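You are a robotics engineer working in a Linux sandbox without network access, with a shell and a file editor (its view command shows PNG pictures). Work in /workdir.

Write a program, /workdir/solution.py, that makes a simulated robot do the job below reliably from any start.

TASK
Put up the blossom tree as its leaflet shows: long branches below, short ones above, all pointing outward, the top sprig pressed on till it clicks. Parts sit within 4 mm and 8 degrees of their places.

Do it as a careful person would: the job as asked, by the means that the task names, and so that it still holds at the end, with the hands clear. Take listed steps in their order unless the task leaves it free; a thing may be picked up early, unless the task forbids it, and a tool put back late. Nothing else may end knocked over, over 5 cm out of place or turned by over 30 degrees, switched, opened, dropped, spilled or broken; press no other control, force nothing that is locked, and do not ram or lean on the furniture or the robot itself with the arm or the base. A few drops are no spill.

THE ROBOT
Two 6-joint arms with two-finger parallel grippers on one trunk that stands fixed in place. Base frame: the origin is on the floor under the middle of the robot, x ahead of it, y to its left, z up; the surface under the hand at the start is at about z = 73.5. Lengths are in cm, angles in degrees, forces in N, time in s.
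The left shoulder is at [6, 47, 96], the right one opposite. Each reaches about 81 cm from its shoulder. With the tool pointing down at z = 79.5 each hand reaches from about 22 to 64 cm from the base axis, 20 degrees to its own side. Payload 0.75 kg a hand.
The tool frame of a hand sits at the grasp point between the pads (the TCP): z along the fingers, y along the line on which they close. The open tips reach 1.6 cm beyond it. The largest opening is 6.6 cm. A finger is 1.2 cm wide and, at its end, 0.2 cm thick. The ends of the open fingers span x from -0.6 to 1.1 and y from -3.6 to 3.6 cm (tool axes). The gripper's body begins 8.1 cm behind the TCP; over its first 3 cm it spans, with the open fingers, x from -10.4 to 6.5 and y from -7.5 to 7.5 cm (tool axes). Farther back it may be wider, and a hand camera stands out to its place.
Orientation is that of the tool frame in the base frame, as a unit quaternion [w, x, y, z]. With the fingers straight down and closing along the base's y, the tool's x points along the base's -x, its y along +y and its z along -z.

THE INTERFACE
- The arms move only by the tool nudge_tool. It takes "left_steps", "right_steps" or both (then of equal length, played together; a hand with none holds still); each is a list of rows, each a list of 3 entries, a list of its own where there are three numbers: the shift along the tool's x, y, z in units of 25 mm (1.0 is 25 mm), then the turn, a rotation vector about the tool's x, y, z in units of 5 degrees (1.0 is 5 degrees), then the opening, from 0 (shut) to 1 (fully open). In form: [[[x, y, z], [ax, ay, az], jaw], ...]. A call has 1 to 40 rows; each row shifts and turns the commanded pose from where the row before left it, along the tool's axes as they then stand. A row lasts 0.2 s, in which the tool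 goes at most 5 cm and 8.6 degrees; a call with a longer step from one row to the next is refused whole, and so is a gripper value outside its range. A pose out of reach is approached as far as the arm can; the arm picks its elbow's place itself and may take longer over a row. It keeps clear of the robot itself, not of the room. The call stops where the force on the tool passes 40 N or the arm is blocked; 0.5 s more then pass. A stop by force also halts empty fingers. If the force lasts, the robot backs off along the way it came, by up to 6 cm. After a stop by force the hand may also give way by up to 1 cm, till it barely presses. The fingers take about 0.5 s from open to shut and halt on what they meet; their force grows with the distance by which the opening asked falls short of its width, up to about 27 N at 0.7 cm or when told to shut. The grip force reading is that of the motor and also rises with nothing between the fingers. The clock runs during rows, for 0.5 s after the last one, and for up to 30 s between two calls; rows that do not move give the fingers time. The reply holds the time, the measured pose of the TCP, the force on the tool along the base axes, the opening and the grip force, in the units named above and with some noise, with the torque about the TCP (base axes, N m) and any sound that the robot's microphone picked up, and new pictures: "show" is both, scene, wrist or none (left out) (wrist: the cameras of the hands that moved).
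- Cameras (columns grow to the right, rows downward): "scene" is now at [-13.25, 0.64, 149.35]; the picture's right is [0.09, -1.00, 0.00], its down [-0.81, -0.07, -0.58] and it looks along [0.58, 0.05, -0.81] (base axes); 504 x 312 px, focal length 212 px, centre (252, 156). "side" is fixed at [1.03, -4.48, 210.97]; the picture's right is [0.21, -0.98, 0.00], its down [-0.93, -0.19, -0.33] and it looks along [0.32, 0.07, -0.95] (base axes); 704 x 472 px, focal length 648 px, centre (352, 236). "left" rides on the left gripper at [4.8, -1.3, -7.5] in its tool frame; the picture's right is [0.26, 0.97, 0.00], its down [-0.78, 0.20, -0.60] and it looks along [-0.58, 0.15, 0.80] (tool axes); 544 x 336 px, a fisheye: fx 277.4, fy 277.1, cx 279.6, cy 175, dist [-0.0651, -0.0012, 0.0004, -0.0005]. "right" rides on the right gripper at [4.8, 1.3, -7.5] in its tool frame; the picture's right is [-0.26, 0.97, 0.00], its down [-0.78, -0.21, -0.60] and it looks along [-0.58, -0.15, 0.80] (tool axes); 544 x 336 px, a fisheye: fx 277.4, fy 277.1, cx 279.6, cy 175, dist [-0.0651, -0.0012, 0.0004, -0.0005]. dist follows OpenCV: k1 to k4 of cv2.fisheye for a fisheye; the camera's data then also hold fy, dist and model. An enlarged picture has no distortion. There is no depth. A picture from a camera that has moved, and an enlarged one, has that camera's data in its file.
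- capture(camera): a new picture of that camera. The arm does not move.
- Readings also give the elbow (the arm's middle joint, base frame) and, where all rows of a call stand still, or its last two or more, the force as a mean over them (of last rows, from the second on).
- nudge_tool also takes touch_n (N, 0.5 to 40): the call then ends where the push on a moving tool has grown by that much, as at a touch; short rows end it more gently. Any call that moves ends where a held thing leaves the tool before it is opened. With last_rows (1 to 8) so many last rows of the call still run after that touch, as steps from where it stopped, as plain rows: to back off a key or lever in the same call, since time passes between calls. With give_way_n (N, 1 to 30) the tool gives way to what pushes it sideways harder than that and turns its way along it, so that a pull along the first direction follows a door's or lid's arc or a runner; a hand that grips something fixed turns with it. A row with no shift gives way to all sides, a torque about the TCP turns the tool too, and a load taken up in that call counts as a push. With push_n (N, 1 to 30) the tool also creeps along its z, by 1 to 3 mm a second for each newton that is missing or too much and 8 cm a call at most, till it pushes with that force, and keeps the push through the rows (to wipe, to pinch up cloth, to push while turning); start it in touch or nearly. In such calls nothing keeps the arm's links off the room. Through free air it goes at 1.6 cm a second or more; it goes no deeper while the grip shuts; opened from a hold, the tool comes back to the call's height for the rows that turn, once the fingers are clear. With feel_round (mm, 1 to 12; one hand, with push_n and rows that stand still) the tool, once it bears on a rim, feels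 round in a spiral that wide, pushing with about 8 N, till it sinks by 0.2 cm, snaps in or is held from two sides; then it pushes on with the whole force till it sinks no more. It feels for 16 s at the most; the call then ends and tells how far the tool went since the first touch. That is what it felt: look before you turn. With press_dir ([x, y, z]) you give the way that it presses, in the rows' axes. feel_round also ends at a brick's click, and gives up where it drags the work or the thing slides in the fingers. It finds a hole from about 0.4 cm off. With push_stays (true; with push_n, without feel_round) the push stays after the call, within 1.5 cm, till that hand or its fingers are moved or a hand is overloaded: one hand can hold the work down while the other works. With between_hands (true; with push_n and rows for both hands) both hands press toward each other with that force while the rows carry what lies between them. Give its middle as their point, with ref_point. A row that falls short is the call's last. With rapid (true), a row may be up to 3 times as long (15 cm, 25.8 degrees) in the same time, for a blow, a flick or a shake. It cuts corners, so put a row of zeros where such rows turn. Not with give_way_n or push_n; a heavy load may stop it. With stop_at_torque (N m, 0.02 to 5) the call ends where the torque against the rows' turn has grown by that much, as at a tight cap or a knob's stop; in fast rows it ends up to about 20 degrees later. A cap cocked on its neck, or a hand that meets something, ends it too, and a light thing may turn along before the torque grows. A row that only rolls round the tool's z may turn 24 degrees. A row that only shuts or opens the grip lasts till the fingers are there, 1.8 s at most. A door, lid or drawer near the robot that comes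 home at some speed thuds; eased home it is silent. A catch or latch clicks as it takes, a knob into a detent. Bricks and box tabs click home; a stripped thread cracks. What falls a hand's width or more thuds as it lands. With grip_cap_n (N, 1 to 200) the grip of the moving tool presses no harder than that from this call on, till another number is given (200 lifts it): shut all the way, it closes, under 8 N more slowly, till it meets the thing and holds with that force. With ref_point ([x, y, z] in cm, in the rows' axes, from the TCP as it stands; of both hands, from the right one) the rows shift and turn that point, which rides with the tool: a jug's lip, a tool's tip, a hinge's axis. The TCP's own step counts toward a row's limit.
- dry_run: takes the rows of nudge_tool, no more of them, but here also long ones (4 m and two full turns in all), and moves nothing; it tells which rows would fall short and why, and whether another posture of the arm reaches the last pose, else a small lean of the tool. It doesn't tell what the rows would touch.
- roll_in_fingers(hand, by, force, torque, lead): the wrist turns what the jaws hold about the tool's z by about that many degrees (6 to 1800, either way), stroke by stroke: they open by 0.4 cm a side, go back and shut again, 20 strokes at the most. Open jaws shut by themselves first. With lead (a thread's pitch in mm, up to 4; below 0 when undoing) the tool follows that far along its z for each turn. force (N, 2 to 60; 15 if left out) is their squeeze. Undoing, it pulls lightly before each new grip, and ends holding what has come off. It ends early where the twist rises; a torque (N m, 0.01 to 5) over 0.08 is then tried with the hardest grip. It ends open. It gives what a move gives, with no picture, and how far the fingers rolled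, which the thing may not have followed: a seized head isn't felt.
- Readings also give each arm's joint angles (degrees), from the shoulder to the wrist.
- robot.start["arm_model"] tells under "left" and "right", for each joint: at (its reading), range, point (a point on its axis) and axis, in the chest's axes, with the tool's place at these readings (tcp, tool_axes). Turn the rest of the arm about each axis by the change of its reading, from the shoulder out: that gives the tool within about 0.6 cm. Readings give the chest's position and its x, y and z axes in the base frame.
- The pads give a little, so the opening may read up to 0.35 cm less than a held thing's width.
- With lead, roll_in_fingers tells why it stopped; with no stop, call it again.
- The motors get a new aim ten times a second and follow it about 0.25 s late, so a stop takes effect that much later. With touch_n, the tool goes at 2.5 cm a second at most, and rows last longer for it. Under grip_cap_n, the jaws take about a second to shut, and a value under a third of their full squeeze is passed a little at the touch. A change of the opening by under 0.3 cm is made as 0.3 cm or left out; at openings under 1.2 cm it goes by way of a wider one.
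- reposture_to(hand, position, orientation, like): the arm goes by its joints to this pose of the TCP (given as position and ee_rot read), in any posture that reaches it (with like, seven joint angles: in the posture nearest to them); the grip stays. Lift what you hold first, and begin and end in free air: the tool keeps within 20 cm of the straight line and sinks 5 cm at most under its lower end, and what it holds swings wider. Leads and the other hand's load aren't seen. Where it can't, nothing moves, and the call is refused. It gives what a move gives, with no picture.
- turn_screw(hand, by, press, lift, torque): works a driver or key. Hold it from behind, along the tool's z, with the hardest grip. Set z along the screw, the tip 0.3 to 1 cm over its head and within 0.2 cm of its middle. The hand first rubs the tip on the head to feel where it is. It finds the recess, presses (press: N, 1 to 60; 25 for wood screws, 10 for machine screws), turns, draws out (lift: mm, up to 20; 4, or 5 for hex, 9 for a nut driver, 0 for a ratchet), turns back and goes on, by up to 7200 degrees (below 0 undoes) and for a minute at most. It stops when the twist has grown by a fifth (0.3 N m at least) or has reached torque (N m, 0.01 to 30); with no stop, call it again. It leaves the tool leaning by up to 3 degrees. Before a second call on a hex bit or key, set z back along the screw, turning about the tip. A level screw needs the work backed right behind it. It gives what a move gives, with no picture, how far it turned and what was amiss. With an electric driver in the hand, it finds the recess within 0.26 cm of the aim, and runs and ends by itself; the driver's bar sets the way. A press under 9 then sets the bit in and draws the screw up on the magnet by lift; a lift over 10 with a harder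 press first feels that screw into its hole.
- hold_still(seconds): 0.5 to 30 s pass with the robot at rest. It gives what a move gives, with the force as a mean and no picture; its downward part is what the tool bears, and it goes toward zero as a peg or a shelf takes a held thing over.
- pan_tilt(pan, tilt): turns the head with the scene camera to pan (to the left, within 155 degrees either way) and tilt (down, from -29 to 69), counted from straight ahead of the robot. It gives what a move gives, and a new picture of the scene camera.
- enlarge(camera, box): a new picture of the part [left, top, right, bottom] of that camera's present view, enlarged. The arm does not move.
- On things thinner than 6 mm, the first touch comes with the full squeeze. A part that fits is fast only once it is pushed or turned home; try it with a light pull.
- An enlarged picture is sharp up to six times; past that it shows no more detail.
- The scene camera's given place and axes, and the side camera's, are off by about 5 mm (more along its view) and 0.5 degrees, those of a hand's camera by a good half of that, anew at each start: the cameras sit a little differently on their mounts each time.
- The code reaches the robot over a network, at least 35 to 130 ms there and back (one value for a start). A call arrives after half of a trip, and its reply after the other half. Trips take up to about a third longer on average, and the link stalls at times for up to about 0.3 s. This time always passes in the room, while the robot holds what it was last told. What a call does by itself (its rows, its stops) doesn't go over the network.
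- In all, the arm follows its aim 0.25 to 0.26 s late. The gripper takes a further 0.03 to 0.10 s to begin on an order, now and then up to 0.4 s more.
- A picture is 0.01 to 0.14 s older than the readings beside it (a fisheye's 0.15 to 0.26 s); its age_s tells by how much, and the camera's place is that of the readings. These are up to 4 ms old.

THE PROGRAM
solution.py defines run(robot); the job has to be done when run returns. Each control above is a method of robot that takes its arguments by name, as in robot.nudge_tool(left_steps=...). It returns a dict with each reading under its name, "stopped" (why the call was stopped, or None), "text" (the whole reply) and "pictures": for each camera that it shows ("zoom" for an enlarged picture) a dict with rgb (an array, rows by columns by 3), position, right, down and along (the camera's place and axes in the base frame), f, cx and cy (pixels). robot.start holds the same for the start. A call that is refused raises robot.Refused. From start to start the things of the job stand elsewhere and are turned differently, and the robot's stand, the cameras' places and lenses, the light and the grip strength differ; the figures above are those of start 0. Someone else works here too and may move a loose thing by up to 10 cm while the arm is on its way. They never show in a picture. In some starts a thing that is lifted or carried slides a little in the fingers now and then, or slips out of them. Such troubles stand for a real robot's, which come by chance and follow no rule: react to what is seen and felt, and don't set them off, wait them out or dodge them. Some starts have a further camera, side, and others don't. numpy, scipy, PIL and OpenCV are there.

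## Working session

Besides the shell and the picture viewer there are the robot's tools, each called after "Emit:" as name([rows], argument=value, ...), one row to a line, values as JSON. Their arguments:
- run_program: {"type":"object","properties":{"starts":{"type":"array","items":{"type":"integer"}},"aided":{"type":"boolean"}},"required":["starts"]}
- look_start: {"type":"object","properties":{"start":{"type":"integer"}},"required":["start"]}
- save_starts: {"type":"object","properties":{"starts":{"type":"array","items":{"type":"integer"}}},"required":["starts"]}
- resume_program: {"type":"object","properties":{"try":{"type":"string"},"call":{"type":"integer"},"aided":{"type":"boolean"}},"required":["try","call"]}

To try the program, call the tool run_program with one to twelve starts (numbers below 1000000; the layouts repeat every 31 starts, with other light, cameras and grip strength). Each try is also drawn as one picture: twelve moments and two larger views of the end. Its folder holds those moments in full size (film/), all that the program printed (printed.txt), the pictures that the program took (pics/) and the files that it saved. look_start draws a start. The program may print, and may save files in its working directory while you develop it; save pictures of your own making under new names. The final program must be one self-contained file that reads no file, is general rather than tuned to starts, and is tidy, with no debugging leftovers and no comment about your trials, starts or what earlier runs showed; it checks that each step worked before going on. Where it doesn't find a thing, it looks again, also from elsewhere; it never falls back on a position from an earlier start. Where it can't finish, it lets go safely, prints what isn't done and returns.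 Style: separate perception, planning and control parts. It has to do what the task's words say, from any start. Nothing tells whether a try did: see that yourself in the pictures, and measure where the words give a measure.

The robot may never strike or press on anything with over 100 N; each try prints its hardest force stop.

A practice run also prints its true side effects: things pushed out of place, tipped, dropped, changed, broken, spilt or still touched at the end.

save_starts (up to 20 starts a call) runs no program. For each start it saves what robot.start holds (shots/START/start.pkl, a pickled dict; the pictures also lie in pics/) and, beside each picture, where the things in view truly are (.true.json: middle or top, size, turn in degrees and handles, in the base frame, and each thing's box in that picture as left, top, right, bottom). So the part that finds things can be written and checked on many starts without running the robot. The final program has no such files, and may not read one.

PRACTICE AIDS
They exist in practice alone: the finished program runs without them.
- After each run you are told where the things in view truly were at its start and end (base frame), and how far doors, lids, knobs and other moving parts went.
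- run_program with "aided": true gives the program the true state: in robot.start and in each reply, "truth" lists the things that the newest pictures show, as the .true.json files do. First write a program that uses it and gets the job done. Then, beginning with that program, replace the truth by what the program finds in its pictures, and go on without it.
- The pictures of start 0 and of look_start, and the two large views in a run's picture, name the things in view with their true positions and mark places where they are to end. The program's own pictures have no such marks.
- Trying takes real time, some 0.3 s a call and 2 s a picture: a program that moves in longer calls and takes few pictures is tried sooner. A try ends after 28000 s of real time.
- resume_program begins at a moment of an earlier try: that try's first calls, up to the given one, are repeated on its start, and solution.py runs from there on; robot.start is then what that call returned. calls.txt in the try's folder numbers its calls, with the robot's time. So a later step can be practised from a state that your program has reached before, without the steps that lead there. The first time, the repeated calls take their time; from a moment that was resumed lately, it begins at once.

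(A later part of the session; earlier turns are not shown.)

```bash
cd /workdir; cat src/l_plan.py
```

```text
from k_control import *

HAND_OVER, DETOUR, AWKWARD, BURIED = 3.0, 12.0, 6.0, 9.0
LIFT, HOVER, MOST_SLIDES = 3.0, 1.2, 5


def strain(q, slack=0.0):
    """Drawback of working in these postures; infinite near a limit or with a straight wrist."""
    margin = np.degrees(np.concatenate([np.minimum(q - JOINT_LOW, JOINT_HIGH - q), np.abs(q[..., 4:5]) - np.radians(5)], -1))
    return np.where(margin.min(-1) < 2.5 - 2 * slack, np.inf, 1.5 * np.square(np.maximum(1 - margin / 18, 0)).sum(-1))


def action_costs(hand, now, things, tools, widths, slack=0.0):
    """For rows of tool poses to go through, with the fingers opened for a width: the drawback and the first posture."""
    q = np.moveaxis(inverse(hand, tools), -2, 1)
    cost = strain(q, slack).max(-1) + np.where(np.ptp(q, axis=2).max(-1) > 0.7, np.inf, travel(now, q[:, :, 0]) / 250)
    q, cost = q[np.arange(len(q)), cost.argmin(1)], cost.min(1)
    gap, least = np.ones(len(q)), 0.15 - 0.2 * slack
    for width in np.unique(widths):
        reach, balls = Reach(hand, things, width + PLAY), padded(width + PLAY)
        for moment in range(tools.shape[1]):
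            rows = np.flatnonzero((widths == width) & (gap > least) & np.isfinite(cost))
            if len(rows):
                gap[rows] = np.minimum(gap[rows], clearance(things, carry(tools[rows, moment], balls), 1.0))
                if moment in (0, tools.shape[1] - 1):
                    gap[rows] = np.minimum(gap[rows], reach.arm_gap(q[rows, moment], 1.5) - 0.3)
    return np.where(gap > least, cost + 2.5 * (1 - gap) ** 2, np.inf), q[:, 0]


def coming(tools):
    """The tool poses of a grasp: backed off, half way, lifted, and at the thing."""
    return np.stack([tools @ shift(z=-BACK), tools @ shift(z=-BACK / 2), shift(z=LIFT) @ tools, tools], 1)


def leaving(tools, high):
    """The tool poses of a release: that high over the place, half way, backed off, half way, and at the place."""
    return np.stack([shift(z=high) @ tools, shift(z=high / 2) @ tools, tools @ shift(z=-BACK), tools @ shift(z=-BACK / 2), tools], 1)


def tree(trunk, filled):
    """Shapes and poses of a trunk with these places filled."""
    return [(TRUNK.shape, trunk)] + [(PLACES[index][0].shape, trunk @ PLACES[index][1]) for index in filled]


class Pick(NamedTuple):
    cost: float
    body: Body = None
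    hand: str = None
    grasp: Grasp = None
    posture: np.ndarray = None


class Planner:
    """Chooses parts, grasps, hand-overs and seats, each by the least drawback."""

    def __init__(self, room):
        self.room, self.misses, self.slides_left, self.slide = room, [], MOST_SLIDES, np.eye(4)

    def scenery(self, *without):
        """All but the arms; the fingertips may brush the board."""
        return self.room.things(without) + self.room.furniture(sunk=0.3)

    def all_puts(self, model, things, seat):
        """The drawback of each firm grasp (columns) of each hand (rows) for setting a part on its seat."""
        grasps = grasps_for(model)
        tools, widths = leaving(seat @ grasps.tool[:grasps.firm], DEPTH[model.name] + HOVER), grasps.width[:grasps.firm]
        return np.array([action_costs(hand, self.room.posture(hand), things, tools, widths)[0] for hand in HANDS]) + grasps.cost[:grasps.firm]

    def ease(self, pot, trunk, places, filled):
        """The least drawback of filling each of these places of a tree that stands so."""
        things = [(POT.shape, pot)] + self.room.furniture()
        return np.array([min(self.all_puts(PLACES[index][0], things + tree(trunk, set(filled) - {index}), trunk @ PLACES[index][1]).min(), 9)
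                         for index in places])

    def seats(self, model):
        """Where the next part of this kind may go: the drawback, and the pose in its host's frame."""
        room, pot = self.room, self.room.place(self.room.pot)
        if model is TRUNK:
            costs = np.array([self.ease(pot, pot @ seat, range(4, 8), range(7)).sum() for seat in TRUNK_SEATS])
            return list(zip(0.5 * (costs - costs.min()), TRUNK_SEATS))
        if model is SPRIG:
            return [(0.0, PLACES[-1][1] @ turn(2, angle)) for angle in range(0, 360, 24)]
        free, trunk = [k for k, place in enumerate(PLACES) if place[0] is model and k not in room.mounted], room.place(room.trunk)
        loss = self.ease(pot, trunk, free, [*room.mounted, *free]) - self.ease(pot, trunk, free, room.mounted)
        return [(loss.max() - own, PLACES[k][1]) for own, k in zip(loss, free)]

    def outlook(self, model, seats, without):
        """The drawback still to come, with hand-overs, once a hand (rows) has a part with a firm grasp (columns)."""
        grasps, things, host = grasps_for(model), self.scenery(*without), self.room.place(self.room.host(model))
        ahead = np.min([drawback + self.all_puts(model, things, host @ seat) for drawback, seat in seats], 0)
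        for _ in range(3):
            ahead = np.minimum(ahead, HAND_OVER + 0.5 * grasps.cost[:grasps.firm] + (grasps.pairs + ahead[::-1, None]).min(-1))
        return ahead

    def pick_costs(self, model, T, things, slack=0.0):
        """The drawback, and the first posture, of each grasp (columns) of each hand (rows) for a part that lies so."""
        grasps = grasps_for(model)
        cost, q = zip(*(action_costs(hand, self.room.posture(hand), things, coming(T @ grasps.tool), grasps.width, slack) for hand in HANDS))
        return np.array(cost) + 0.3 * grasps.cost, np.array(q)

    def best_pick(self, bodies, ahead=None, slack=0.0):
        """The best way to take one of the bodies; a grasp with no way onward serves to lay it down anew."""
        picks = [Pick(np.inf)]
        for body in bodies:
            grasps, T, things = grasps_for(body.model), self.room.place(body), self.scenery(body)
            cost, q = self.pick_costs(body.model, T, things, slack)
            cost[:, :grasps.firm] += 2 * DETOUR if ahead is None else np.minimum(ahead, 2 * DETOUR)
            cost[:, grasps.firm:] += 2 * DETOUR
            cost += self.room.plugged(body) * 0.4 * np.linalg.norm(grasps.point[:, :2], axis=1)
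            cost += 4 * (clearance(self.room.things([body]), carry(shift(z=LIFT) @ T, body.model.shape.balls)) < -0.3)
            cost += RANDOM.uniform(1, 3, cost.shape) * sum(norm(spot - self.room.middle(body)) < 3 for spot in self.misses)
            side, k = np.unravel_index(cost.argmin(), cost.shape)
            picks.append(Pick(cost[side, k], body, HANDS[side], grasps.each[k], q[side, k]))
        return min(picks, key=lambda pick: pick.cost)

    def firm_pick(self, body):
        pick = self.best_pick([body], 0.0, 1.0)
        if not pick.body or pick.grasp.rough:
            raise Setback(f"the {body.model.name} can't be got at")
        return pick

    def grown(self, model):
        """The tree as it will stand once all parts of this kind are on it."""
        room = self.room
        trunk = room.place(room.trunk) if room.planted else room.place(room.pot) @ TRUNK_SEATS[0]
        return tree(trunk, range({TRUNK: 0, LONG: 4}.get(model, 7)))

    def access(self, body, T, more=(), ahead=0.0):
        """The least drawback of a grasp on a part that lies so, with more things about."""
        costs, firm = self.pick_costs(body.model, T, self.scenery(body) + list(more))[0], grasps_for(body.model).firm
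        return min((costs[:, :firm] + ahead).min(), costs[:, firm:].min(initial=DETOUR) + np.min(ahead) + DETOUR / 2, 3 * DETOUR)

    def near_parts(self):
        room = self.room
        return [part for part in room.loose() if part.sure and norm((room.middle(part) - room.middle(room.pot))[:2]) < 28]

    def endangered(self, model):
        """The loose parts that will be hard to get at once all parts of this kind are on the tree."""
        room, grown, near = self.room, self.grown(model), self.near_parts()
        losses = [self.access(part, room.place(part), grown) - self.access(part, room.place(part)) for part in near]
        return [near[k] for k in np.argsort(losses)[::-1] if losses[k] > 2.5]

    def next_pick(self):
        """What to take next, and whether it is only to be moved aside."""
        room, model = self.room, self.room.due()
        if room.planted and (pick := self.plan_slide()):
            return pick, True
        due = [room.trunk] if model is TRUNK else [part for part in room.loose() if part.sure and part.model is model]
        endangered = self.endangered(model)
        urgent = [part for part in endangered if part in due][:1]
        for part in endangered:
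            if part not in urgent and (pick := self.best_pick([part])).body:
                return pick, True
        ahead = self.outlook(model, self.seats(model), due * (model is TRUNK))
        for bodies in (urgent, due):
            if (pick := self.best_pick(bodies, ahead)).body:
                return pick, False
        for body in due:
            for part in room.loose():
                if part is not body and part.sure and self.hinders(part, body) and (pick := self.best_pick([part])).body:
                    return pick, True
        return self.best_pick(due, ahead, slack=1.5 + 0.5 * RANDOM.random()), False

    def hinders(self, part, body):
        return np.isfinite(self.pick_costs(body.model, self.room.place(body), self.scenery(body, part))[0]).any()

    def moved_tree(self, move):
        return [(shape, move @ T) for shape, T in self.room.things(self.room.parts)]

    def awkwardness(self, move):
        """How hard the free places are to fill, after this move of the whole tree."""
        room = self.room
        pot, trunk = move @ room.place(room.pot), move @ room.place(room.trunk)
        costs = [self.ease(pot, trunk, [k], range(4 if k < 4 else 7))[0] for k in range(len(PLACES)) if k not in room.mounted]
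        return 0.7 * max(costs) + 0.3 * np.mean(costs)

    def buried(self, move):
        """The parts that no hand can get at, after this move of the whole tree."""
        things = self.moved_tree(move) + self.room.furniture(sunk=0.3)
        return [part for part in self.near_parts() if np.isinf(self.pick_costs(part.model, self.room.place(part), things, 0.5)[0]).all()]

    def slides(self):
        """The moves of the whole tree that keep it on the board and off the holders: drawback, move, and the parts it would strike."""
        room = self.room
        pot, board = room.place(room.pot), room.place(room.board)
        balls = np.concatenate([carry(T, shape.balls) for shape, T in self.moved_tree(np.eye(4))])

        def clear(gaps):
            return (gaps >= np.minimum(gaps[0] + np.linspace(-0.1, 0.6, len(gaps)), 0.6)).all()

        for far, heading, yaw in grid((4.4, 8), range(60, 301, 30), (-20, 0, 20)):
            step = np.r_[spin(2, np.radians(heading)) @ [far, 0, 0], 0, 0, np.radians(yaw)]
            moves = np.array([moved(np.eye(4), t * step, pot[:3, 3]) for t in np.linspace(0, 1, 7)])
            swept, inside = carry(moves, balls), (BOARD_HALF - np.abs((inv(board) @ moves @ pot)[:, :2, 3])).min(1)
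            if clear(clearance(room.furniture()[2:], swept)) and inside.min() > min(inside[0] - 0.5, 6):
                struck = [part for part in room.loose() if not clear(clearance([(part.model.shape, room.place(part))], swept))]
                yield 0.25 * far + 0.01 * abs(yaw), moves[-1], struck

    def plan_slide(self):
        """If the tree stands too far off, or buries a part: a pick of its trunk to slide it by, or of a part in the way of that."""
        room, self.slide, options = self.room, np.eye(4), []
        now, buried = self.awkwardness(self.slide), self.buried(self.slide)
        if not self.slides_left or now < AWKWARD and not buried:
            return None
        for drawback, move, struck in self.slides():
            hindering = list(dict.fromkeys(struck + self.buried(move)))
            worth = drawback + self.awkwardness(move) + sum(BURIED if part in buried else 0.7 for part in hindering)
            if worth < now + BURIED * len(buried) and not set(struck) & set(buried):
                options.append((worth, move, [part for part in hindering if part not in buried]))
        trunk, grasps = room.place(room.trunk), grasps_for(TRUNK)
        cost, q = self.pick_costs(TRUNK, trunk, self.scenery(room.trunk), 0.5)
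        for _, move, hindering in sorted(options, key=lambda option: option[0]):
            things = [thing for thing in self.moved_tree(move) if thing[0] is not TRUNK.shape] + room.furniture()
            total = cost + self.pick_costs(TRUNK, move @ trunk, things, 0.5)[0] + 0.5 * grasps.point[:, 2]
            side, k = np.unravel_index(total.argmin(), total.shape)
            pick = self.best_pick(hindering) if hindering else Pick(total[side, k], room.trunk, HANDS[side], grasps.each[k], q[side, k])
            if np.isfinite(total[side, k]) and pick.body:
                self.slide = move
                return pick
        return None

    def best_put(self, body, seats):
        """For a part as it is held: the drawback, the seat, and the posture over it."""
        room, (drawbacks, poses) = self.room, map(np.array, zip(*seats))
        tools = room.place(room.host(body.model)) @ poses @ inv(room.belief.value[body])
        cost, q = action_costs(body.hand, room.posture(body.hand), self.scenery(body), leaving(tools, DEPTH[body.model.name] + HOVER),
                               np.full(len(seats), body.grasp.width), slack=1.0)
        cost += drawbacks + body.failures * RANDOM.uniform(0, 3, len(cost))
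        return cost.min(), poses[cost.argmin()], q[cost.argmin()]

    def takes(self, body, ahead):
        """The drawback of each firm grasp with which the other hand could take the part over."""
        grasps, hold = grasps_for(body.model), inv(self.room.belief.value[body])
        onward = ahead[HANDS.index(OTHER[body.hand])]
        cost = HAND_OVER + grasps.beside(hold, body.grasp.width, np.isfinite(onward) & grasps.apart_from(apply(hold, [0, 0, 0.9]))) + onward
        return cost + body.failures * RANDOM.uniform(0, 1.5, len(cost))

    def meeting(self, body, grasp):
        """Postures, over the board and low, in which one hand offers the part and the other comes up to it."""
        room, giver, taker = self.room, body.hand, OTHER[body.hand]
        board, things, T = room.place(room.board), self.scenery(body), np.tile(all_turns(), (4, 1, 1))
        spots = RANDOM.uniform([-30, -24, 9], [0, 24, 36], (len(T), 3))
        T[:, :3, 3] = apply(board, spots) - apply(T, [body.model.shape.middle])[:, 0]
        giving, taking = T @ inv(room.belief.value[body]), T @ grasp.tool
        cost = 0.05 * spots[:, 2] + 0.12 * np.maximum(-22 - spots[:, 0], 0)
        for hand, tools in ((giver, giving), (taker, taking)):
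            q = inverse(hand, tools)
            cost = cost + (strain(q) + travel(room.posture(hand), q) / 150).min(1)
        order = np.argsort(cost)[:min(800, np.isfinite(cost).sum())]
        order = order[clearance(things, carry(T[order], body.model.shape.balls)) > SAFE_GAP + 0.5] if len(order) else order
        if not len(order):
            return None
        backed = [np.stack([tools[order] @ shift(z=-back) for back in backs], 1) for tools, backs in ((giving, (0, BACK)), (taking, (BACK, 0)))]
        (give, offered), (take, poised) = (action_costs(hand, room.posture(hand), things, tools, np.full(len(order), width))
                                           for hand, tools, width in zip((giver, taker), backed, (body.grasp.width, grasp.width)))
        total = cost[order] + give + take
        for k in np.argsort(total)[:min(20, np.isfinite(total).sum())]:
            gaps = [Reach(hand, things + [(arm_shape(OTHER[hand], other), np.eye(4))], 2).gap(q)
                    for hand, q, other in ((giver, offered[k], poised[k]), (taker, poised[k], offered[k]))]
            if min(gaps) > 1.5:
                return offered[k], poised[k]
        return None

    def open_spots(self, body):
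        """Ways to lay a held part flat on the board, clear of the rest: drawbacks, its poses, and the postures over them."""
        room, model, hand = self.room, body.model, body.hand
        balls = carry(all_turns(), model.shape.balls)
        lowest = (balls[..., 2] - balls[..., 3]).min(-1)
        weight = np.average(balls[..., 2], -1, model.shape.balls[:, 3] ** 2) - lowest
        turns = RANDOM.integers(len(weight), size=12000)
        T, cost = all_turns()[turns], 3 * (weight - weight.min())[turns]
        T[:, :2, 3] = RANDOM.uniform([-28, -25], [8, 25], (len(T), 2)) - apply(T, [model.shape.middle])[:, 0, :2]
        T[:, 2, 3] = 0.1 - lowest[turns]
        on_board = (np.abs(apply(T, model.shape.balls[:, :3])[..., :2]) < np.array(BOARD_HALF) - 1.5).all((1, 2))
        T, others = room.place(room.board) @ T, room.things([body]) + room.furniture()[2:]
        cost += np.where(on_board, 0, np.inf) + strain(inverse(hand, T @ inv(room.belief.value[body]))).min(1)
        if room.known(room.pot):
            pot = apply(self.slide, room.middle(room.pot))
            cost += 0.4 * np.maximum(22 - np.linalg.norm(apply(T, [model.shape.middle])[:, 0, :2] - pot[:2], axis=1), 0)
        T, cost = T[np.argsort(cost)[:1500]], np.sort(cost)[:1500]
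        gap = clearance(others, carry(T, model.shape.balls))
        action, q = action_costs(hand, room.posture(hand), self.scenery(body), leaving(T @ inv(room.belief.value[body]), LIFT),
                                 np.full(len(T), body.grasp.width), slack=0.5)
        cost += action + np.where(gap > 0.7, 3 - gap, np.inf)
        if not np.isfinite(cost).any():
            raise Setback(f"there is no room to lay the {model.name} down")
        return cost, T, q

    def waiting_place(self, body):
        cost, _, q = self.open_spots(body)
        return q[cost.argmin()]

    def resting_place(self, body):
        """The posture over an open spot from which the part is easily taken on its way again."""
        room, model, (cost, T, q) = self.room, body.model, self.open_spots(body)
        if not (room.known(room.pot) and room.known(room.trunk)):
            return q[cost.argmin()]
        ahead = self.outlook(model, self.seats(model), [body]) if model is room.due() else 0.0
        grown = [] if model is TRUNK else self.grown(SPRIG)
        tried = np.argsort(cost + RANDOM.uniform(0, 5, len(cost)))[:min(30, np.isfinite(cost).sum())]
        return q[min(tried, key=lambda k: cost[k] + self.access(body, T[k], grown, ahead))]
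```

```bash
cd /workdir; cat src/m_skills.py
```

```text
from l_plan import *

PARKED = {hand: inverse(hand, frame([30, 46 * SIDE[hand], 110], [0.2, 0, -1], [-1, 0, 0]))[0] for hand in HANDS}
LANDMARKS = {"long": [[0, 0, -1.5], [0, 0, -0.5], [0, 0, 0.6], [0, 0, 1.6], [1.7, 0, 1.7], [3.2, 0, 2.0]],
             "short": [[0, 0, -1.5], [0, 0, -0.5], [0, 0, 0.6], [0, 0, 1.6], [1.6, 0, 1.8]],
             "sprig": [[0, 0, 0.2], [0, 0, 1.2], [0, 0, 2.2]],
             "trunk": [[0, 0, 1.0], [0, 0, 16]] + [T[:3, 3] for T in SOCKETS],
             "pot": np.r_[square(5.6, 5.6), [[0, 0, 5.2]]]}
IN_HAND, EASING = spread(0.1, 1.5), np.radians(1.4)
PRESS_FORCES = (5, 9, 13, 17, 21, 25, 29)


class Moves:
    """Moves the arms through the room, and the hands' cameras to where they see."""

    def __init__(self, robot):
        self.robot, self.room = Link(robot), Room()
        self.arms = {hand: Arm(self.robot, self.room, hand) for hand in HANDS}
        self.eyes, self.planner = Eyes(self.robot, self.room), Planner(self.room)

    def reach(self, hand, opening=0.0):
        room, load, bounds = self.room, self.room.load(hand), None
        span, A = room.belief.span(("joints", hand)), np.zeros((6, len(room.belief.cov)))
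        A[:, span] = jacobian(hand, room.posture(hand), room.tool(hand)[:3, 3])
        margin = np.clip(2 * room.belief.doubt(A)[0] - 1.5, 0, 3)
        if load:
            middle, edge = apply(room.belief.value[load], [load.model.shape.middle]), room.place(room.board)[0, 3] - BOARD_HALF[0]
            load, bounds = carry(room.belief.value[load], load.model.shape.balls), lambda T: apply(T, middle)[..., 0, 0] - edge + SAFE_GAP
        return Reach(hand, room.obstacles(hand), max(opening, room.openings[hand]), load, bounds, margin)

    def in_the_way(self, hand, postures):
        """Whether the other arm stands too near to these postures."""
        room, load = self.room, self.room.load(hand)
        load = load and carry(room.belief.value[load], load.model.shape.balls)
        return Reach(hand, room.limbs([OTHER[hand]]), FULL_OPENING, load).gap(np.array(postures), 5.0).min() < 3

    def route(self, hand, q, opening=0.0):
        arm = self.arms[hand]
        if arm.adrift:
            arm.anchor()
        return self.reach(hand, opening).route(arm.q, q)

    def run(self, hand, path, rest=1):
        arm, loaded = self.arms[hand], self.room.load(hand)
        arm.follow(path, 0.7 if loaded else 1.0, rest, corners=True)
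        self.room.belief.loosen(("joints", hand), np.full(6, np.radians(0.05) * min(travel(path[0], path[-1]) / 30, 1)))
        if apart(arm.tool, forward(hand, path[-1]))[0] > 2 or np.abs(arm.q - path[-1]).max() > 0.3:
            arm.adrift = True
            raise Setback(f"the {hand} arm did not get where it was sent")
        if self.emptied(hand):
            raise Setback(f"the {loaded.model.name} has slipped out of the {hand} hand")

    def emptied(self, hand):
        return self.room.load(hand) and self.room.openings[hand] < 0.25

    def go(self, hand, q, opening=0.0, also=()):
        """Bring an arm to a posture; the other one is parked first if it stands in the way of it, or of the postures to come."""
        idle = not self.room.load(OTHER[hand])
        path = None if idle and self.in_the_way(hand, [q, *also]) else self.route(hand, q, opening)
        if path is None and idle:
            self.park(OTHER[hand])
            path = self.route(hand, q, opening)
        if path is None:
            raise Setback(f"the {hand} arm finds no free way")
        self.run(hand, path)

    def park(self, hand):
        if travel(self.arms[hand].q, PARKED[hand]) > 5:
            path = self.route(hand, PARKED[hand])
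            if path is None:
                raise Setback(f"the {hand} arm finds no way back")
            self.run(hand, path)

    def swing_aside(self):
        """Raise both hands from where they start, and swing them out of the view."""
        for hand, arm in self.arms.items():
            arm.anchor()
            raised = nearest_posture(hand, shift(z=max(0, 108 - arm.tool[2, 3])) @ arm.tool, arm.q)
            arm.follow([arm.q, raised, PARKED[hand]], corners=True)

    def retreat(self, hand):
        """Take a hand straight out of a tight spot: upward with a load, else the way its fingers point."""
        arm, load = self.arms[hand], self.room.load(hand)
        if not load and arm.asked == 0:
            arm.grip(self.room.openings[hand] + PLAY)
        reach = self.reach(hand)
        if reach.gap(arm.q) < 0.8:
            goals = [shift(z=LIFT) @ arm.tool, shift(z=LIFT / 2) @ arm.tool @ shift(z=-BACK / 2), arm.tool @ shift(z=-BACK)]
            paths = [line(hand, arm.q, goal) for goal in goals]
            gains = [reach.gap(path[1:]).mean() - 9 * (not in_range(path[-1], 2)) for path in paths] + np.eye(3)[0 if load else 2] * 0.3
            if gains.max() > reach.gap(arm.q):
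                arm.follow(paths[gains.argmax()], free=False)

    def face(self, hand, points, used, **options):
        """Bring a hand's camera to where it sees the points from a new side, which is added to those used."""
        room, arm = self.room, self.arms[hand]
        reach = self.reach(hand, FULL_OPENING)
        for q in reach.viewpoints(arm.q, points, room.obstacles(hand), used, **options):
            path = self.route(hand, q, FULL_OPENING)
            if path:
                arm.asked = FULL_OPENING if reach.gap(arm.q) > 1 else arm.asked
                self.run(hand, path, rest=2)
                used.append(unit(self.eyes.eye(hand)[:3, 3] - points.mean(0)))
                return True
        return False

    def marks(self, body):
        return apply(self.room.place(body), LANDMARKS[body.model.name])

    def shoot(self, cameras, centre, radius):
        return [view for camera in cameras for view in self.eyes.shoot(camera, centre, radius)]

    def picture(self, cameras, body):
        shape = body.model.shape
        return self.shoot(cameras, self.room.middle(body), 0.5 * (shape.high - shape.low).max() + 2.5)


class Skills(Moves):
    """Picks parts up, passes them from hand to hand, lays them down, and sets them in."""

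    def fetch(self, hand, body, grasp, q, force=FULL_GRIP):
        """Go to a posture a little way off a thing, come up to it under the camera's eye, and shut the fingers on it."""
        room, arm, pads = self.room, self.arms[hand], apply(inv(grasp.tool), grasp.point)
        arm.asked = grasp.width + PLAY
        self.go(hand, q, arm.asked, [nearest_posture(hand, room.place(body) @ grasp.tool, q)])
        views = self.picture([hand] + [body.hand] * bool(body.hand), body)
        if not self.eyes.track(views, {body: spread(0.2, 1.5)}) and self.eyes.presence(views, body) < 0.5:
            raise Setback(f"the {body.model.name} is not where it was")
        goal = room.place(body) @ grasp.tool
        far, angle = apart(arm.tool, goal @ shift(z=-BACK), pads)
        if far > 1.5 or angle > 12:
            raise Setback(f"the {body.model.name} has moved")
        arm.slide(goal @ shift(z=-2.4))
        arm.settle(goal @ shift(z=-2.4), -goal[:3, 2], pads, 0.2)
        arm.slide(goal, free=False, slack=0.8)
        held = arm.grip(0, CROWN_GRIP if grasp.rough else force)
        if held < (0.4 if grasp.rough else 0.45 * grasp.width) or held > grasp.width + 0.6:
            self.let_go(hand, grasp)
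            raise Setback(f"the fingers missed the {body.model.name}")
        if not body.hand:
            room.belief.value[body] = pose(p=-arm.tool[:3, 1] * apply(inv(arm.tool) @ room.place(body), grasp.point)[1]) @ room.place(body)
        room.belief.hand_to(body, hand, room.joints)
        room.belief.loosen(body, spread(0.3, 8) if grasp.rough else spread(0.15, 4), grasp.point)
        body.grasp, body.failures = grasp, 0

    def let_go(self, hand, grasp):
        arm = self.arms[hand]
        if body := self.room.load(hand):
            self.room.belief.hand_to(body, None, self.room.joints)
        arm.grip(grasp.width + PLAY)
        arm.slide(arm.tool @ shift(z=-BACK), 1.0, free=False, slack=2.0)

    def squeeze(self, body):
        self.arms[body.hand].grip(0, CROWN_GRIP if body.grasp.rough else FULL_GRIP)

    def draw_out(self, body):
        """Ease a lightly held peg out of its hole, tipping the part down on the side where it is held so that it can't wedge."""
        room, hand, name = self.room, body.hand, body.model.name
        arm, start, lever = self.arms[hand], room.place(body), np.cross(UP, body.grasp.point)
        lean = moved(np.eye(4), np.r_[0, 0, 0, unit(lever) * min(norm(lever), 3) * EASING], TIPS[name] + UP)
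        try:
            for height in np.linspace(1, DEPTH[name] + 1.4, 3):
                arm.slide(start @ shift(z=height) @ lean @ inv(room.belief.value[body]), 0.3, free=False, slack=1.3)
            self.squeeze(body)
            self.measure(body)
            if room.plugged(body):
                raise Setback(f"the {name} sticks in its hole")
        except Setback:
            if room.plugged(body):
                arm.follow([arm.q, arm.q], free=False)
                body.sure = False
                self.let_go(hand, body.grasp)
            raise

    def pick_up(self, pick):
        arm, body, plugged = self.arms[pick.hand], pick.body, self.room.plugged(pick.body)
        self.planner.misses.append(self.room.middle(body))
        body.sure = False
        self.fetch(pick.hand, body, pick.grasp, pick.posture, LIGHT_GRIP if plugged else FULL_GRIP)
        if plugged:
            self.draw_out(body)
        else:
            arm.slide(shift(z=LIFT) @ arm.tool, 0.8, rest=2, free=False, slack=1.5)
            self.measure(body)
        self.planner.misses.pop()

    def measure(self, body):
        """Learn how a part lies in the hand: with that hand's camera, and with the other's if that is not enough."""
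        hand, used = body.hand, []
        for attempt in range(4):
            if self.emptied(hand):
                break
            helped = attempt > 0 and self.face(OTHER[hand], self.marks(body), used, rise=(0, 80))
            body.sure = self.eyes.track(self.picture([OTHER[hand]] * helped + [hand, "scene"], body), {body: IN_HAND})
            if body.sure:
                return
        raise Setback(f"the {body.model.name} can't be made out in the hand")

    def hand_over(self, body, grasp, offered, poised):
        giver, taker, given = body.hand, OTHER[body.hand], body.grasp
        self.go(giver, offered)
        self.fetch(taker, body, grasp, nearest_posture(taker, self.room.place(body) @ grasp.tool @ shift(z=-BACK), poised))
        body.sure = False
        self.let_go(giver, given)
        if not self.eyes.track(self.picture([giver, taker, "scene"], body), {body: 2 * IN_HAND}):
            self.measure(body)
        body.sure = True

    def lay_down(self, body):
        room, hand = self.room, body.hand
        self.go(hand, self.planner.resting_place(body))
        self.eyes.track(self.picture([hand, "scene"], body), {body: IN_HAND})
        arm, fingers = self.arms[hand], carry(room.tool(hand), gripper(body.grasp.width + PLAY).balls)
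        drop = min(room.floor_gap(body.model, room.place(body)[None])[0], (fingers[:, 2] - fingers[:, 3]).min() - BOARD_TOP)
        arm.slide(shift(z=-drop) @ arm.tool, free=False, slack=LIFT)
        body.sure = False
        self.let_go(hand, body.grasp)

    def slide_tree(self, pick, move):
        """Slide the pot over the board, holding it by the trunk."""
        room, arm = self.room, self.arms[pick.hand]
        seat = inv(room.place(room.trunk)) @ room.place(room.pot)
        self.fetch(pick.hand, room.trunk, pick.grasp, pick.posture)
        try:
            arm.slide(move @ arm.tool, 0.4, free=False, slack=2.0)
        finally:
            self.let_go(pick.hand, pick.grasp)
            room.belief.tie(room.pot, room.trunk, seat, STANDING)
        if not self.eyes.track(self.picture([pick.hand, "scene"], room.trunk), dict.fromkeys([room.trunk, room.pot], spread(0.4, 3))):
            raise Setback("the tree is not where it was slid to")

    def over(self, body, seat, height):
        """The tool pose that holds a part at that height over its seat."""
        return self.room.place(self.room.host(body.model)) @ seat @ shift(z=height) @ inv(self.room.belief.value[body])

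    def offset(self, body, seat):
        """Where a part's tip is, from where it will be once the part is seated."""
        tip = TIPS[body.model.name]
        return apply(inv(self.room.place(self.room.host(body.model)) @ seat) @ self.room.place(body), tip) - tip

    def mouth(self, body, seat):
        return apply(self.room.place(self.room.host(body.model)) @ seat, TIPS[body.model.name]) + DEPTH[body.model.name] * UP

    def compare(self, body, seat):
        """Look at a part and its seat together, with all cameras; True if both were seen."""
        views = self.shoot([*HANDS, "scene"], self.mouth(body, seat) + UP, 10 if body.model is TRUNK else 6.5)
        if body.hand is None:
            return self.eyes.track_in_seat(views, body, seat)
        return self.eyes.track(views, {body: IN_HAND, self.room.host(body.model): STANDING})

    def attend(self, watcher, body, seat):
        """Move a hand's camera about until a part and its seat are seen together."""
        mouth = self.mouth(body, seat)
        points, used = mouth + np.outer([-0.8, 0.2, 1.2, 2.2, 3.2][body.model is TRUNK:], UP), [unit(self.eyes.eye(OTHER[watcher])[:3, 3] - mouth)]
        for _ in range(3):
            self.face(watcher, points, used, distance=(14, 22), rise=(10, 50))
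            if self.compare(body, seat):
                return
        raise Setback(f"the {body.model.name} and its seat can't be made out together")

    def enter(self, body, seat):
        """From over its seat, lower a part's tip into the mouth; True if it went in."""
        arm, depth = self.arms[body.hand], DEPTH[body.model.name]
        high = self.over(body, seat, depth + 0.7)
        far, angle = apart(arm.tool, high)
        if far > 2.5 or angle > 12:
            raise Setback(f"the {body.model.name} or its seat has moved")
        arm.slide(high, 0.4, slack=2.0)
        if not self.compare(body, seat):
            self.attend(OTHER[body.hand], body, seat)
        low = self.over(body, seat, depth + 0.3)
        arm.slide(low, 0.4, slack=2.0)
        arm.settle(low, UP, apply(self.room.belief.value[body], TIPS[body.model.name]), 0.07)
        arm.slide(self.over(body, seat, depth - 0.7), 0.3, rest=2, free=False, slack=2.0)
        self.compare(body, seat)
        offset = self.offset(body, seat)
        return offset[2] < depth - 0.3 and norm(offset[:2]) < 0.35

    def push_home(self, body, seat):
        for height in (-0.15, -0.4, -0.7):
            self.arms[body.hand].slide(self.over(body, seat, height), 0.3, rest=2, free=False, slack=3.0)
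            if self.offset(body, seat)[2] < 0.2:
                return
            self.compare(body, seat)

    def press(self, body, seat):
        """Press the sprig down, harder step by step and keeping it straight, till it clicks."""
        arm, goal, lean = self.arms[body.hand], self.over(body, seat, 0), np.zeros(6)
        tip = self.room.place(body)[:3, 3]
        for force in PRESS_FORCES:
            sunk = -self.offset(body, seat)[2]
            if "snap" in self.robot.sounds or sunk > 0.7:
                break
            straight = nearest_posture(body.hand, shift(z=-sunk) @ goal, arm.q)
            lean += 0.7 * (straight - arm.q)
            arm.follow([arm.q, straight + lean], rest=3, free=False, force=(tip, -force * UP))
        arm.follow([arm.q, nearest_posture(body.hand, shift(z=self.offset(body, seat)[2]) @ goal, arm.q)], rest=2, free=False)

    def fix(self, body, seat):
        """Bring a part that has entered its seat home, let go of it, and see that it sits."""
        room, hand = self.room, body.hand
        try:
            self.push_home(body, seat)
            if body.model is SPRIG:
                self.press(body, seat)
        finally:
            body.sure, room.clicked = False, body.model is SPRIG and "snap" in self.robot.sounds
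            self.let_go(hand, body.grasp)
        if not self.compare(body, seat):
            self.attend(OTHER[hand], body, seat)
        body.sure = True
        room.book()
        if room.lodging(body):
            raise Setback(f"the {body.model.name} is not home yet")

    def push_in(self, pick):
        """Grip a part that stands out of its seat, and bring it home."""
        seat = self.room.lodging(pick.body).seat
        pick.body.sure = False
        self.fetch(pick.hand, pick.body, pick.grasp, pick.posture)
        self.fix(pick.body, seat)

    def insert(self, body, seat, q):
        """Set a part into its seat, while the other hand's camera looks on."""
        self.go(body.hand, q, also=[nearest_posture(body.hand, self.over(body, seat, 0), q)])
        self.attend(OTHER[body.hand], body, seat)
        self.robot.sounds = ""
        if not any(self.enter(body, seat) for _ in range(4)):
            raise Setback(f"the {body.model.name} does not go in")
        self.fix(body, seat)
```

```bash
cd /workdir; cat src/n_job.py; cat src/k_control.py
```

```text
from m_skills import *

MOST_STEPS, MOST_SETBACKS, MOST_SEARCHES = 150, 30, 4
SEARCH_SPOTS = [(0, 0), (2, -19), (2, 19), (-22, -17), (-22, 17), (-22, 0), (-24, -36), (-24, 36), (0, -38), (0, 38)]


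class Impasse(Exception):
    """The job can't be finished."""


class Job(Skills):
    """Keeps the picture of the room up to date, and builds the tree in the leaflet's order."""

    def __init__(self, robot):
        super().__init__(robot)
        self.uncalibrated, self.searches = list(HANDS), 0

    def nearer_hand(self, point):
        """The free hand that is best placed to look at a point."""
        return min((hand for hand in HANDS if not self.room.load(hand)), key=lambda hand: norm(point - SHOULDER[hand]))

    def stand_clear(self):
        """Take both hands out of the scene camera's view; one with a load waits over an open spot."""
        room = self.room
        if load := room.held():
            self.squeeze(load)
            load.sure = False
            if self.emptied(load.hand):
                room.forget(load)
        hands = sorted(HANDS, key=lambda hand: bool(room.load(hand)))
        for hand in hands:
            self.retreat(hand)
        for hand in sorted(hands, key=lambda hand: (bool(room.load(hand)), -self.reach(hand).gap(room.posture(hand), 8.0))):
            if room.load(hand):
                self.go(hand, self.planner.waiting_place(room.load(hand)))
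            else:
                self.park(hand)

    def update(self, views):
        """Find, in a far view, what isn't known."""
        room, eyes = self.room, self.eyes
        for body, find in ((room.pot, eyes.find_pot), (room.trunk, eyes.find_trunk)):
            if not room.known(body):
                find(views)
        room.book()
        eyes.find_parts(views)

    def survey(self):
        """Look over the whole table with the scene camera, and check what is known against it."""
        room, eyes = self.room, self.eyes
        eyes.turn_head(*RANDOM.uniform(-4, 4, 2) * ("scene" in eyes.lenses))
        views = [eyes.panorama()]
        eyes.find_board(views[0])
        if not room.known(room.board):
            raise Setback("the board can't be made out")
        for body in (room.pot, room.trunk):
            if room.known(body) and not (body.hand or eyes.track(views, {body: 2 * STANDING}) or eyes.presence(views, body) > -1):
                room.forget(body)
        self.update(views)
        if room.known(room.trunk):
            eyes.check_tree(views)

    def calibrate(self):
        """Learn the arms' offsets from views of the trunk and the pot."""
        room = self.room
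        targets = [body for body in (room.trunk, room.trunk, room.trunk, room.pot, room.trunk) if room.known(body)]
        for hand in self.uncalibrated[:] if targets else ():
            used, seen = [], 0
            while seen < 5 and len(used) < 9 and self.face(hand, self.marks(body := targets[len(used) % len(targets)]), used, distance=(22, 30)):
                seen += self.eyes.track(self.picture([hand], body), {body: 0.2 * STANDING})
            if seen < 3:
                raise Setback(f"the {hand} hand's camera has seen too little")
            self.uncalibrated.remove(hand)
            self.park(hand)

    def inspect(self, body):
        """Take two close views of a loose thing, or of the place where it was."""
        room, centre, marks, used, views = self.room, self.room.middle(body), self.marks(body), [], []
        nearer = self.nearer_hand(centre)
        for hand in (nearer, nearer, OTHER[nearer], OTHER[nearer]):
            if len(views) < 2 and self.face(hand, marks, used, distance=(17, 24)):
                views += self.shoot([hand], centre, 11 if body is room.trunk else 9)
        if body is room.trunk and views:
            if not self.eyes.track(views, {body: spread(0.3, 3)}):
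                self.eyes.find_trunk(views)
            body.sure = room.known(body)
        elif len(views) == 2:
            self.eyes.find_parts(views, centre)
        room.book()

    def take_stock(self):
        """Look closely at each loose thing that isn't known for sure; it takes both hands, free and calibrated."""
        room, visited = self.room, []
        while not self.uncalibrated and not room.held():
            bodies = room.loose() + [room.trunk] * (room.known(room.trunk) and not room.planted)
            doubtful = [body for body in bodies if not body.sure and sum(norm(spot - room.middle(body)) < 4 for spot in visited) < 3]
            if not doubtful:
                return
            body = min(doubtful, key=lambda body: room.middle(body)[1])
            visited.append(room.middle(body))
            self.inspect(body)

    def search(self, kinds):
        """Go over the table with the hands' cameras till these kinds of things are all there."""
        room = self.room
        if self.searches == MOST_SEARCHES:
            raise Impasse("not found: " + ", ".join(model.name for model in kinds))
        self.searches += 1
        for x, y in SEARCH_SPOTS:
            centre = apply(room.place(room.board), [x, y, 2])
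            hand = self.nearer_hand(centre)
            if self.face(hand, centre + circle(8, 0, 6), [], distance=(32, 42), rise=(50, 89)) and (views := self.shoot([hand], centre, 17)):
                self.update(views)
                self.take_stock()
            if not kinds & room.missing():
                return
        for part in room.loose():
            part.sure = False

    def deliver(self, body):
        """Bring a held part a step nearer to its place; one that has no way there is laid down."""
        room, planner = self.room, self.planner
        body.failures += 1
        if body.model is not room.due() or body.failures > 4:
            return self.lay_down(body)
        if not body.sure:
            self.measure(body)
        seats = planner.seats(body.model)
        cost, seat, q = (np.inf, None, None) if body.grasp.rough else planner.best_put(body, seats)
        if cost > HAND_OVER:
            takes = planner.takes(body, planner.outlook(body.model, seats, [body]))
            for k in np.argsort(takes)[:6]:
                grasp = grasps_for(body.model).each[k]
                if takes[k] + 0.5 < min(cost, 2 * DETOUR) and (meeting := planner.meeting(body, grasp)):
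                    return self.hand_over(body, grasp, *meeting)
        return self.insert(body, seat, q) if np.isfinite(cost) else self.lay_down(body)

    def advance(self):
        """Take the next step."""
        room = self.room
        self.calibrate()
        self.take_stock()
        missing, lodged = room.missing(), [body for body in [room.trunk] + room.parts if body.sure and room.lodging(body)]
        if missing & {POT, TRUNK}:
            self.search(missing & {POT, TRUNK})
        elif room.held():
            self.deliver(room.held())
        elif lodged:
            self.push_in(self.planner.firm_pick(lodged[0]))
        elif room.due() in missing or missing and not self.searches:
            self.search(missing)
        elif room.due():
            self.take_next()

    def take_next(self):
        room, planner = self.room, self.planner
        pick, aside = planner.next_pick()
        if not pick.body:
            raise Setback(f"no {room.due().name} can be got at")
        if aside and pick.body is room.trunk:
            planner.slides_left -= 1
            return self.slide_tree(pick, planner.slide)
        self.pick_up(pick)
        if aside:
            self.lay_down(pick.body)

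    def work(self):
        """Go on until a fresh look shows the tree standing; after a setback, stand clear and look again."""
        room, setbacks, fresh = self.room, 0, False
        for _ in range(MOST_STEPS):
            try:
                if not (fresh and room.due()):
                    if room.known(room.board):
                        self.stand_clear()
                    self.survey()
                    fresh = True
                    if not room.due():
                        return
                self.advance()
            except Setback as setback:
                print(f"Setback: {setback}.")
                setbacks, fresh = setbacks + 1, False
                if setbacks == MOST_SETBACKS:
                    break
        raise Impasse("too many attempts")

    def give_up(self):
        """Lay down what is held, take the hands away, and tell what isn't done."""
        room = self.room
        for hand in HANDS if room.known(room.board) else ():
            with suppress(Setback):
                if room.load(hand):
                    self.lay_down(room.load(hand))
                self.retreat(hand)
                self.park(hand)
        undone = ["trunk"] * (not room.planted) + [model.name for index, (model, _) in enumerate(PLACES) if index not in room.mounted]
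        print("Not mounted:", ", ".join(undone))


def run(robot):
    job = Job(robot)
    try:
        job.swing_aside()
        job.work()
        print("The tree stands, and the sprig has clicked on.")
    except (Impasse, Setback) as reason:
        print(f"Giving up: {reason}.")
        job.give_up()
from j_eyes import *
from i_grasps import *

# A joint rests off its command by a sag, and by a friction band against its last move; both grow with its load.
SAG, SAG_SLOPE = np.radians([0, -0.12, 0, 0, 0, 0]), np.radians([0, -0.85, -0.95, -5.8, -3.5, 0])
BAND, BAND_SLOPE = np.radians([0.23, 0.18, 0.2, 0.09, 0.07, 0.15]), np.radians([0, 0.37, 0.35, 0.8, 0.7, 0])
CARRIED = np.array([[1.2, 1, 1], [1.2, 1, 1], [0, 1, 1], [0, 0, 1], [0, 0, 1], [0, 0, 1]])
STICK = np.radians([0.1, 0.25, 0.3, 0.45, 0.45, 0.3])
STIFFNESS = np.array([60.0, 250.0, 200.0, 25.0, 40.0, 12.0]) * 100
MOST_EXTRA, FULL_GRIP, LIGHT_GRIP, CROWN_GRIP = np.radians(1.2), 200, 8, 11


class Link:
    """The robot's controls; it keeps what the robot hears, and turns a refusal into a setback."""

    def __init__(self, robot):
        self.robot, self.start, self.sounds = robot, robot.start, ""

    def __getattr__(self, control):
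        def call(**arguments):
            try:
                reply = getattr(self.robot, control)(**arguments)
            except self.robot.Refused as refusal:
                raise Setback(f"{control} was refused: {refusal}") from None
            self.sounds += "".join(text for text in reply["text"].splitlines() if text.startswith("heard"))
            return reply
        return call


def lag(hand, q):
    """The sag and the friction band of each joint."""
    T, axes, points = chain(hand, q)
    masses = np.stack([points[2], points[3], apply(T, [-1, 0, -12])])
    load = -(np.cross(axes[:, None], masses - points[:, None])[..., 2] * CARRIED).sum(1) / 100
    return SAG + SAG_SLOPE * load, BAND + BAND_SLOPE * np.abs(load)


class Arm:
    """Drives one arm in joint space, allowing for the sag and friction of its soft joints."""

    def __init__(self, robot, room, hand):
        self.robot, self.room, self.hand = robot, room, hand
        self.take(robot.start)
        self.asked, self.extra, self.aim, self.adrift = FULL_OPENING, np.zeros(6), self.read, True

    def take(self, reply):
        """Keep a reply's readings; the joint readings are refined by the finer reading of the position."""
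        for hand in HANDS:
            q = np.radians(np.delete(reply[hand + "_joint angles"], 2))
            tcp = forward(hand, q)[:3, 3]
            J = jacobian(hand, q, tcp)[:3]
            self.room.joints[hand] = q + J.T @ np.linalg.solve(J @ J.T + 400 * np.eye(3), reply[hand + "_position"] - tcp)
            self.room.openings[hand] = reply[hand + "_grip_width"]

    @property
    def read(self):
        return self.room.joints[self.hand]

    @property
    def q(self):
        return self.room.posture(self.hand)

    @property
    def tool(self):
        return self.room.tool(self.hand)

    def rows(self, aims, pace):
        """Rows of the robot's steps that lead the command through these joint angles."""
        rows, last = [], self.aim
        for aim in aims:
            count = 1 + int(np.abs(aim - last).max() / np.radians(11 * pace))
            while True:
                T = forward(self.hand, np.linspace(last, aim, count + 1))
                step = inv(T[:-1]) @ T[1:]
                turns = np.degrees(rotvec(step[:, :3, :3]))
                excess = max(np.linalg.norm(step[:, :3, 3], axis=1).max() / 4.0, np.linalg.norm(turns, axis=1).max() / 8.4) / pace
                if excess <= 1:
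                    break
                count = max(count + 1, int(count * excess))
            rows += [[(s[:3, 3] / 2.5).tolist(), (w / 5).tolist(), self.asked / FULL_OPENING] for s, w in zip(step, turns)]
            last = aim
        return rows

    def command(self, aims, pace=1.0, rest=0, **options):
        rows = self.rows(list(aims) + [aims[-1]] * rest, pace)
        for first in range(0, len(rows), 40):
            self.adrift, adrift = True, self.adrift
            reply = self.robot.nudge_tool(**{self.hand + "_steps": rows[first:first + 40]}, **options)
            self.take(reply)
            if reply["stopped"]:
                self.aim, self.extra = self.read + lag(self.hand, self.read)[0], np.zeros(6)
                raise Setback(f"the {self.hand} arm stopped: {reply['stopped']}")
            self.adrift = adrift
        self.aim = np.array(aims[-1])

    def learn(self, extra, gain):
        """Correct the model of the joints' lag; too large a correction means that the command has drifted."""
        self.extra = np.clip(self.extra + gain * np.clip(extra - self.extra, -MOST_EXTRA, MOST_EXTRA), -MOST_EXTRA, MOST_EXTRA)
        self.adrift = self.adrift or np.abs(extra).max() > 1.5 * MOST_EXTRA

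    def follow(self, path, pace=1.0, rest=1, corners=False, free=True, force=None):
        """Go through joint waypoints, the first being where the arm is; a force (point, vector) is led in on the way."""
        path, before = np.array(path) - self.room.belief.value["joints", self.hand], self.read
        count, self.extra = len(path) - 1, self.extra * (not corners)
        ahead = path[np.minimum(np.arange(count) + (1 if corners else 3), count)] - path[:-1]
        ahead[-1] = path[-1] - path[max(count - (1 if corners else 3), 0)]
        sense = np.clip(ahead / np.radians(0.06), -1, 1)
        sag, band = np.swapaxes([lag(self.hand, q) for q in path[1:]], 0, 1)
        aims = path[1:] + sag + sense * band + self.extra
        if force is not None:
            aims += np.linspace(0, 1, count + 1)[1:, None] * (force[1] @ jacobian(self.hand, self.q, force[0])[:3]) / STIFFNESS
        self.command(np.repeat(aims, 2, 0)[:-1] if corners else aims, pace, rest)
        if free:
            sag, band = lag(self.hand, self.read)
            sliding = (self.read - before) * np.trunc(sense[-1]) > np.radians(0.08)
            self.learn(np.where(sliding, self.aim - self.read - sag - sense[-1] * band, self.extra), 0.4 if corners else 0.7)

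    def slide(self, goal, step=0.6, slack=1.0, **options):
        """Move the tool in a straight line; it has to end within `slack` of the goal."""
        path = line(self.hand, self.q, goal, step)
        if apart(forward(self.hand, path[-1]), goal)[0] > 0.3 or not in_range(path[-1], 2) or np.abs(np.diff(path, axis=0)).max() > 0.3:
            raise Setback(f"the {self.hand} arm can't reach that far")
        self.follow(path, **options)
        if apart(self.tool, goal)[0] > slack:
            raise Setback(f"the {self.hand} hand was held up on its way")

    def settle(self, goal, away, point, tolerance):
        """Bring a point of the tool to where the goal has it: come up anew from the side `away`, allowing for the last miss."""
        target = nearest_posture(self.hand, goal, self.q)
        back = nearest_posture(self.hand, pose(p=0.3 * away) @ goal, target) - target
        target = target - self.room.belief.value["joints", self.hand]
        sense, (sag, band) = np.where(back < 0, 1, -1), lag(self.hand, target)
        wind = back - 2.2 * sense * (band + STICK)
        for _ in range(4):
            far, angle = apart(self.tool, goal, point)
            if far < tolerance and angle < 10 * tolerance:
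                break
            self.command(target + sag + sense * band + self.extra + np.outer([1, 1, 0.64, 0.32, 0], wind), rest=1)
            self.learn(self.extra + target - self.read, 0.7)

    def grip(self, opening, force=FULL_GRIP, rest=2):
        self.asked = min(opening, FULL_OPENING)
        self.command([self.aim], rest=rest + 5 * (force < FULL_GRIP), grip_cap_n=force)
        return self.room.openings[self.hand]

    def anchor(self):
        """Make the robot's command agree with ours again, where the arm is; only in free air."""
        self.aim, self.extra = self.read + lag(self.hand, self.read)[0], np.zeros(6)
        T, angles = forward(self.hand, self.aim), np.degrees(self.aim).tolist()
        quaternion = np.roll(Rotation.from_matrix(T[:3, :3]).as_quat(), 1)
        self.adrift = False
        with suppress(Setback):
            self.take(self.robot.reposture_to(hand=self.hand, position=T[:3, 3].tolist(), orientation=quaternion.tolist(),
                                              like=angles[:2] + [0.0] + angles[2:]))
```

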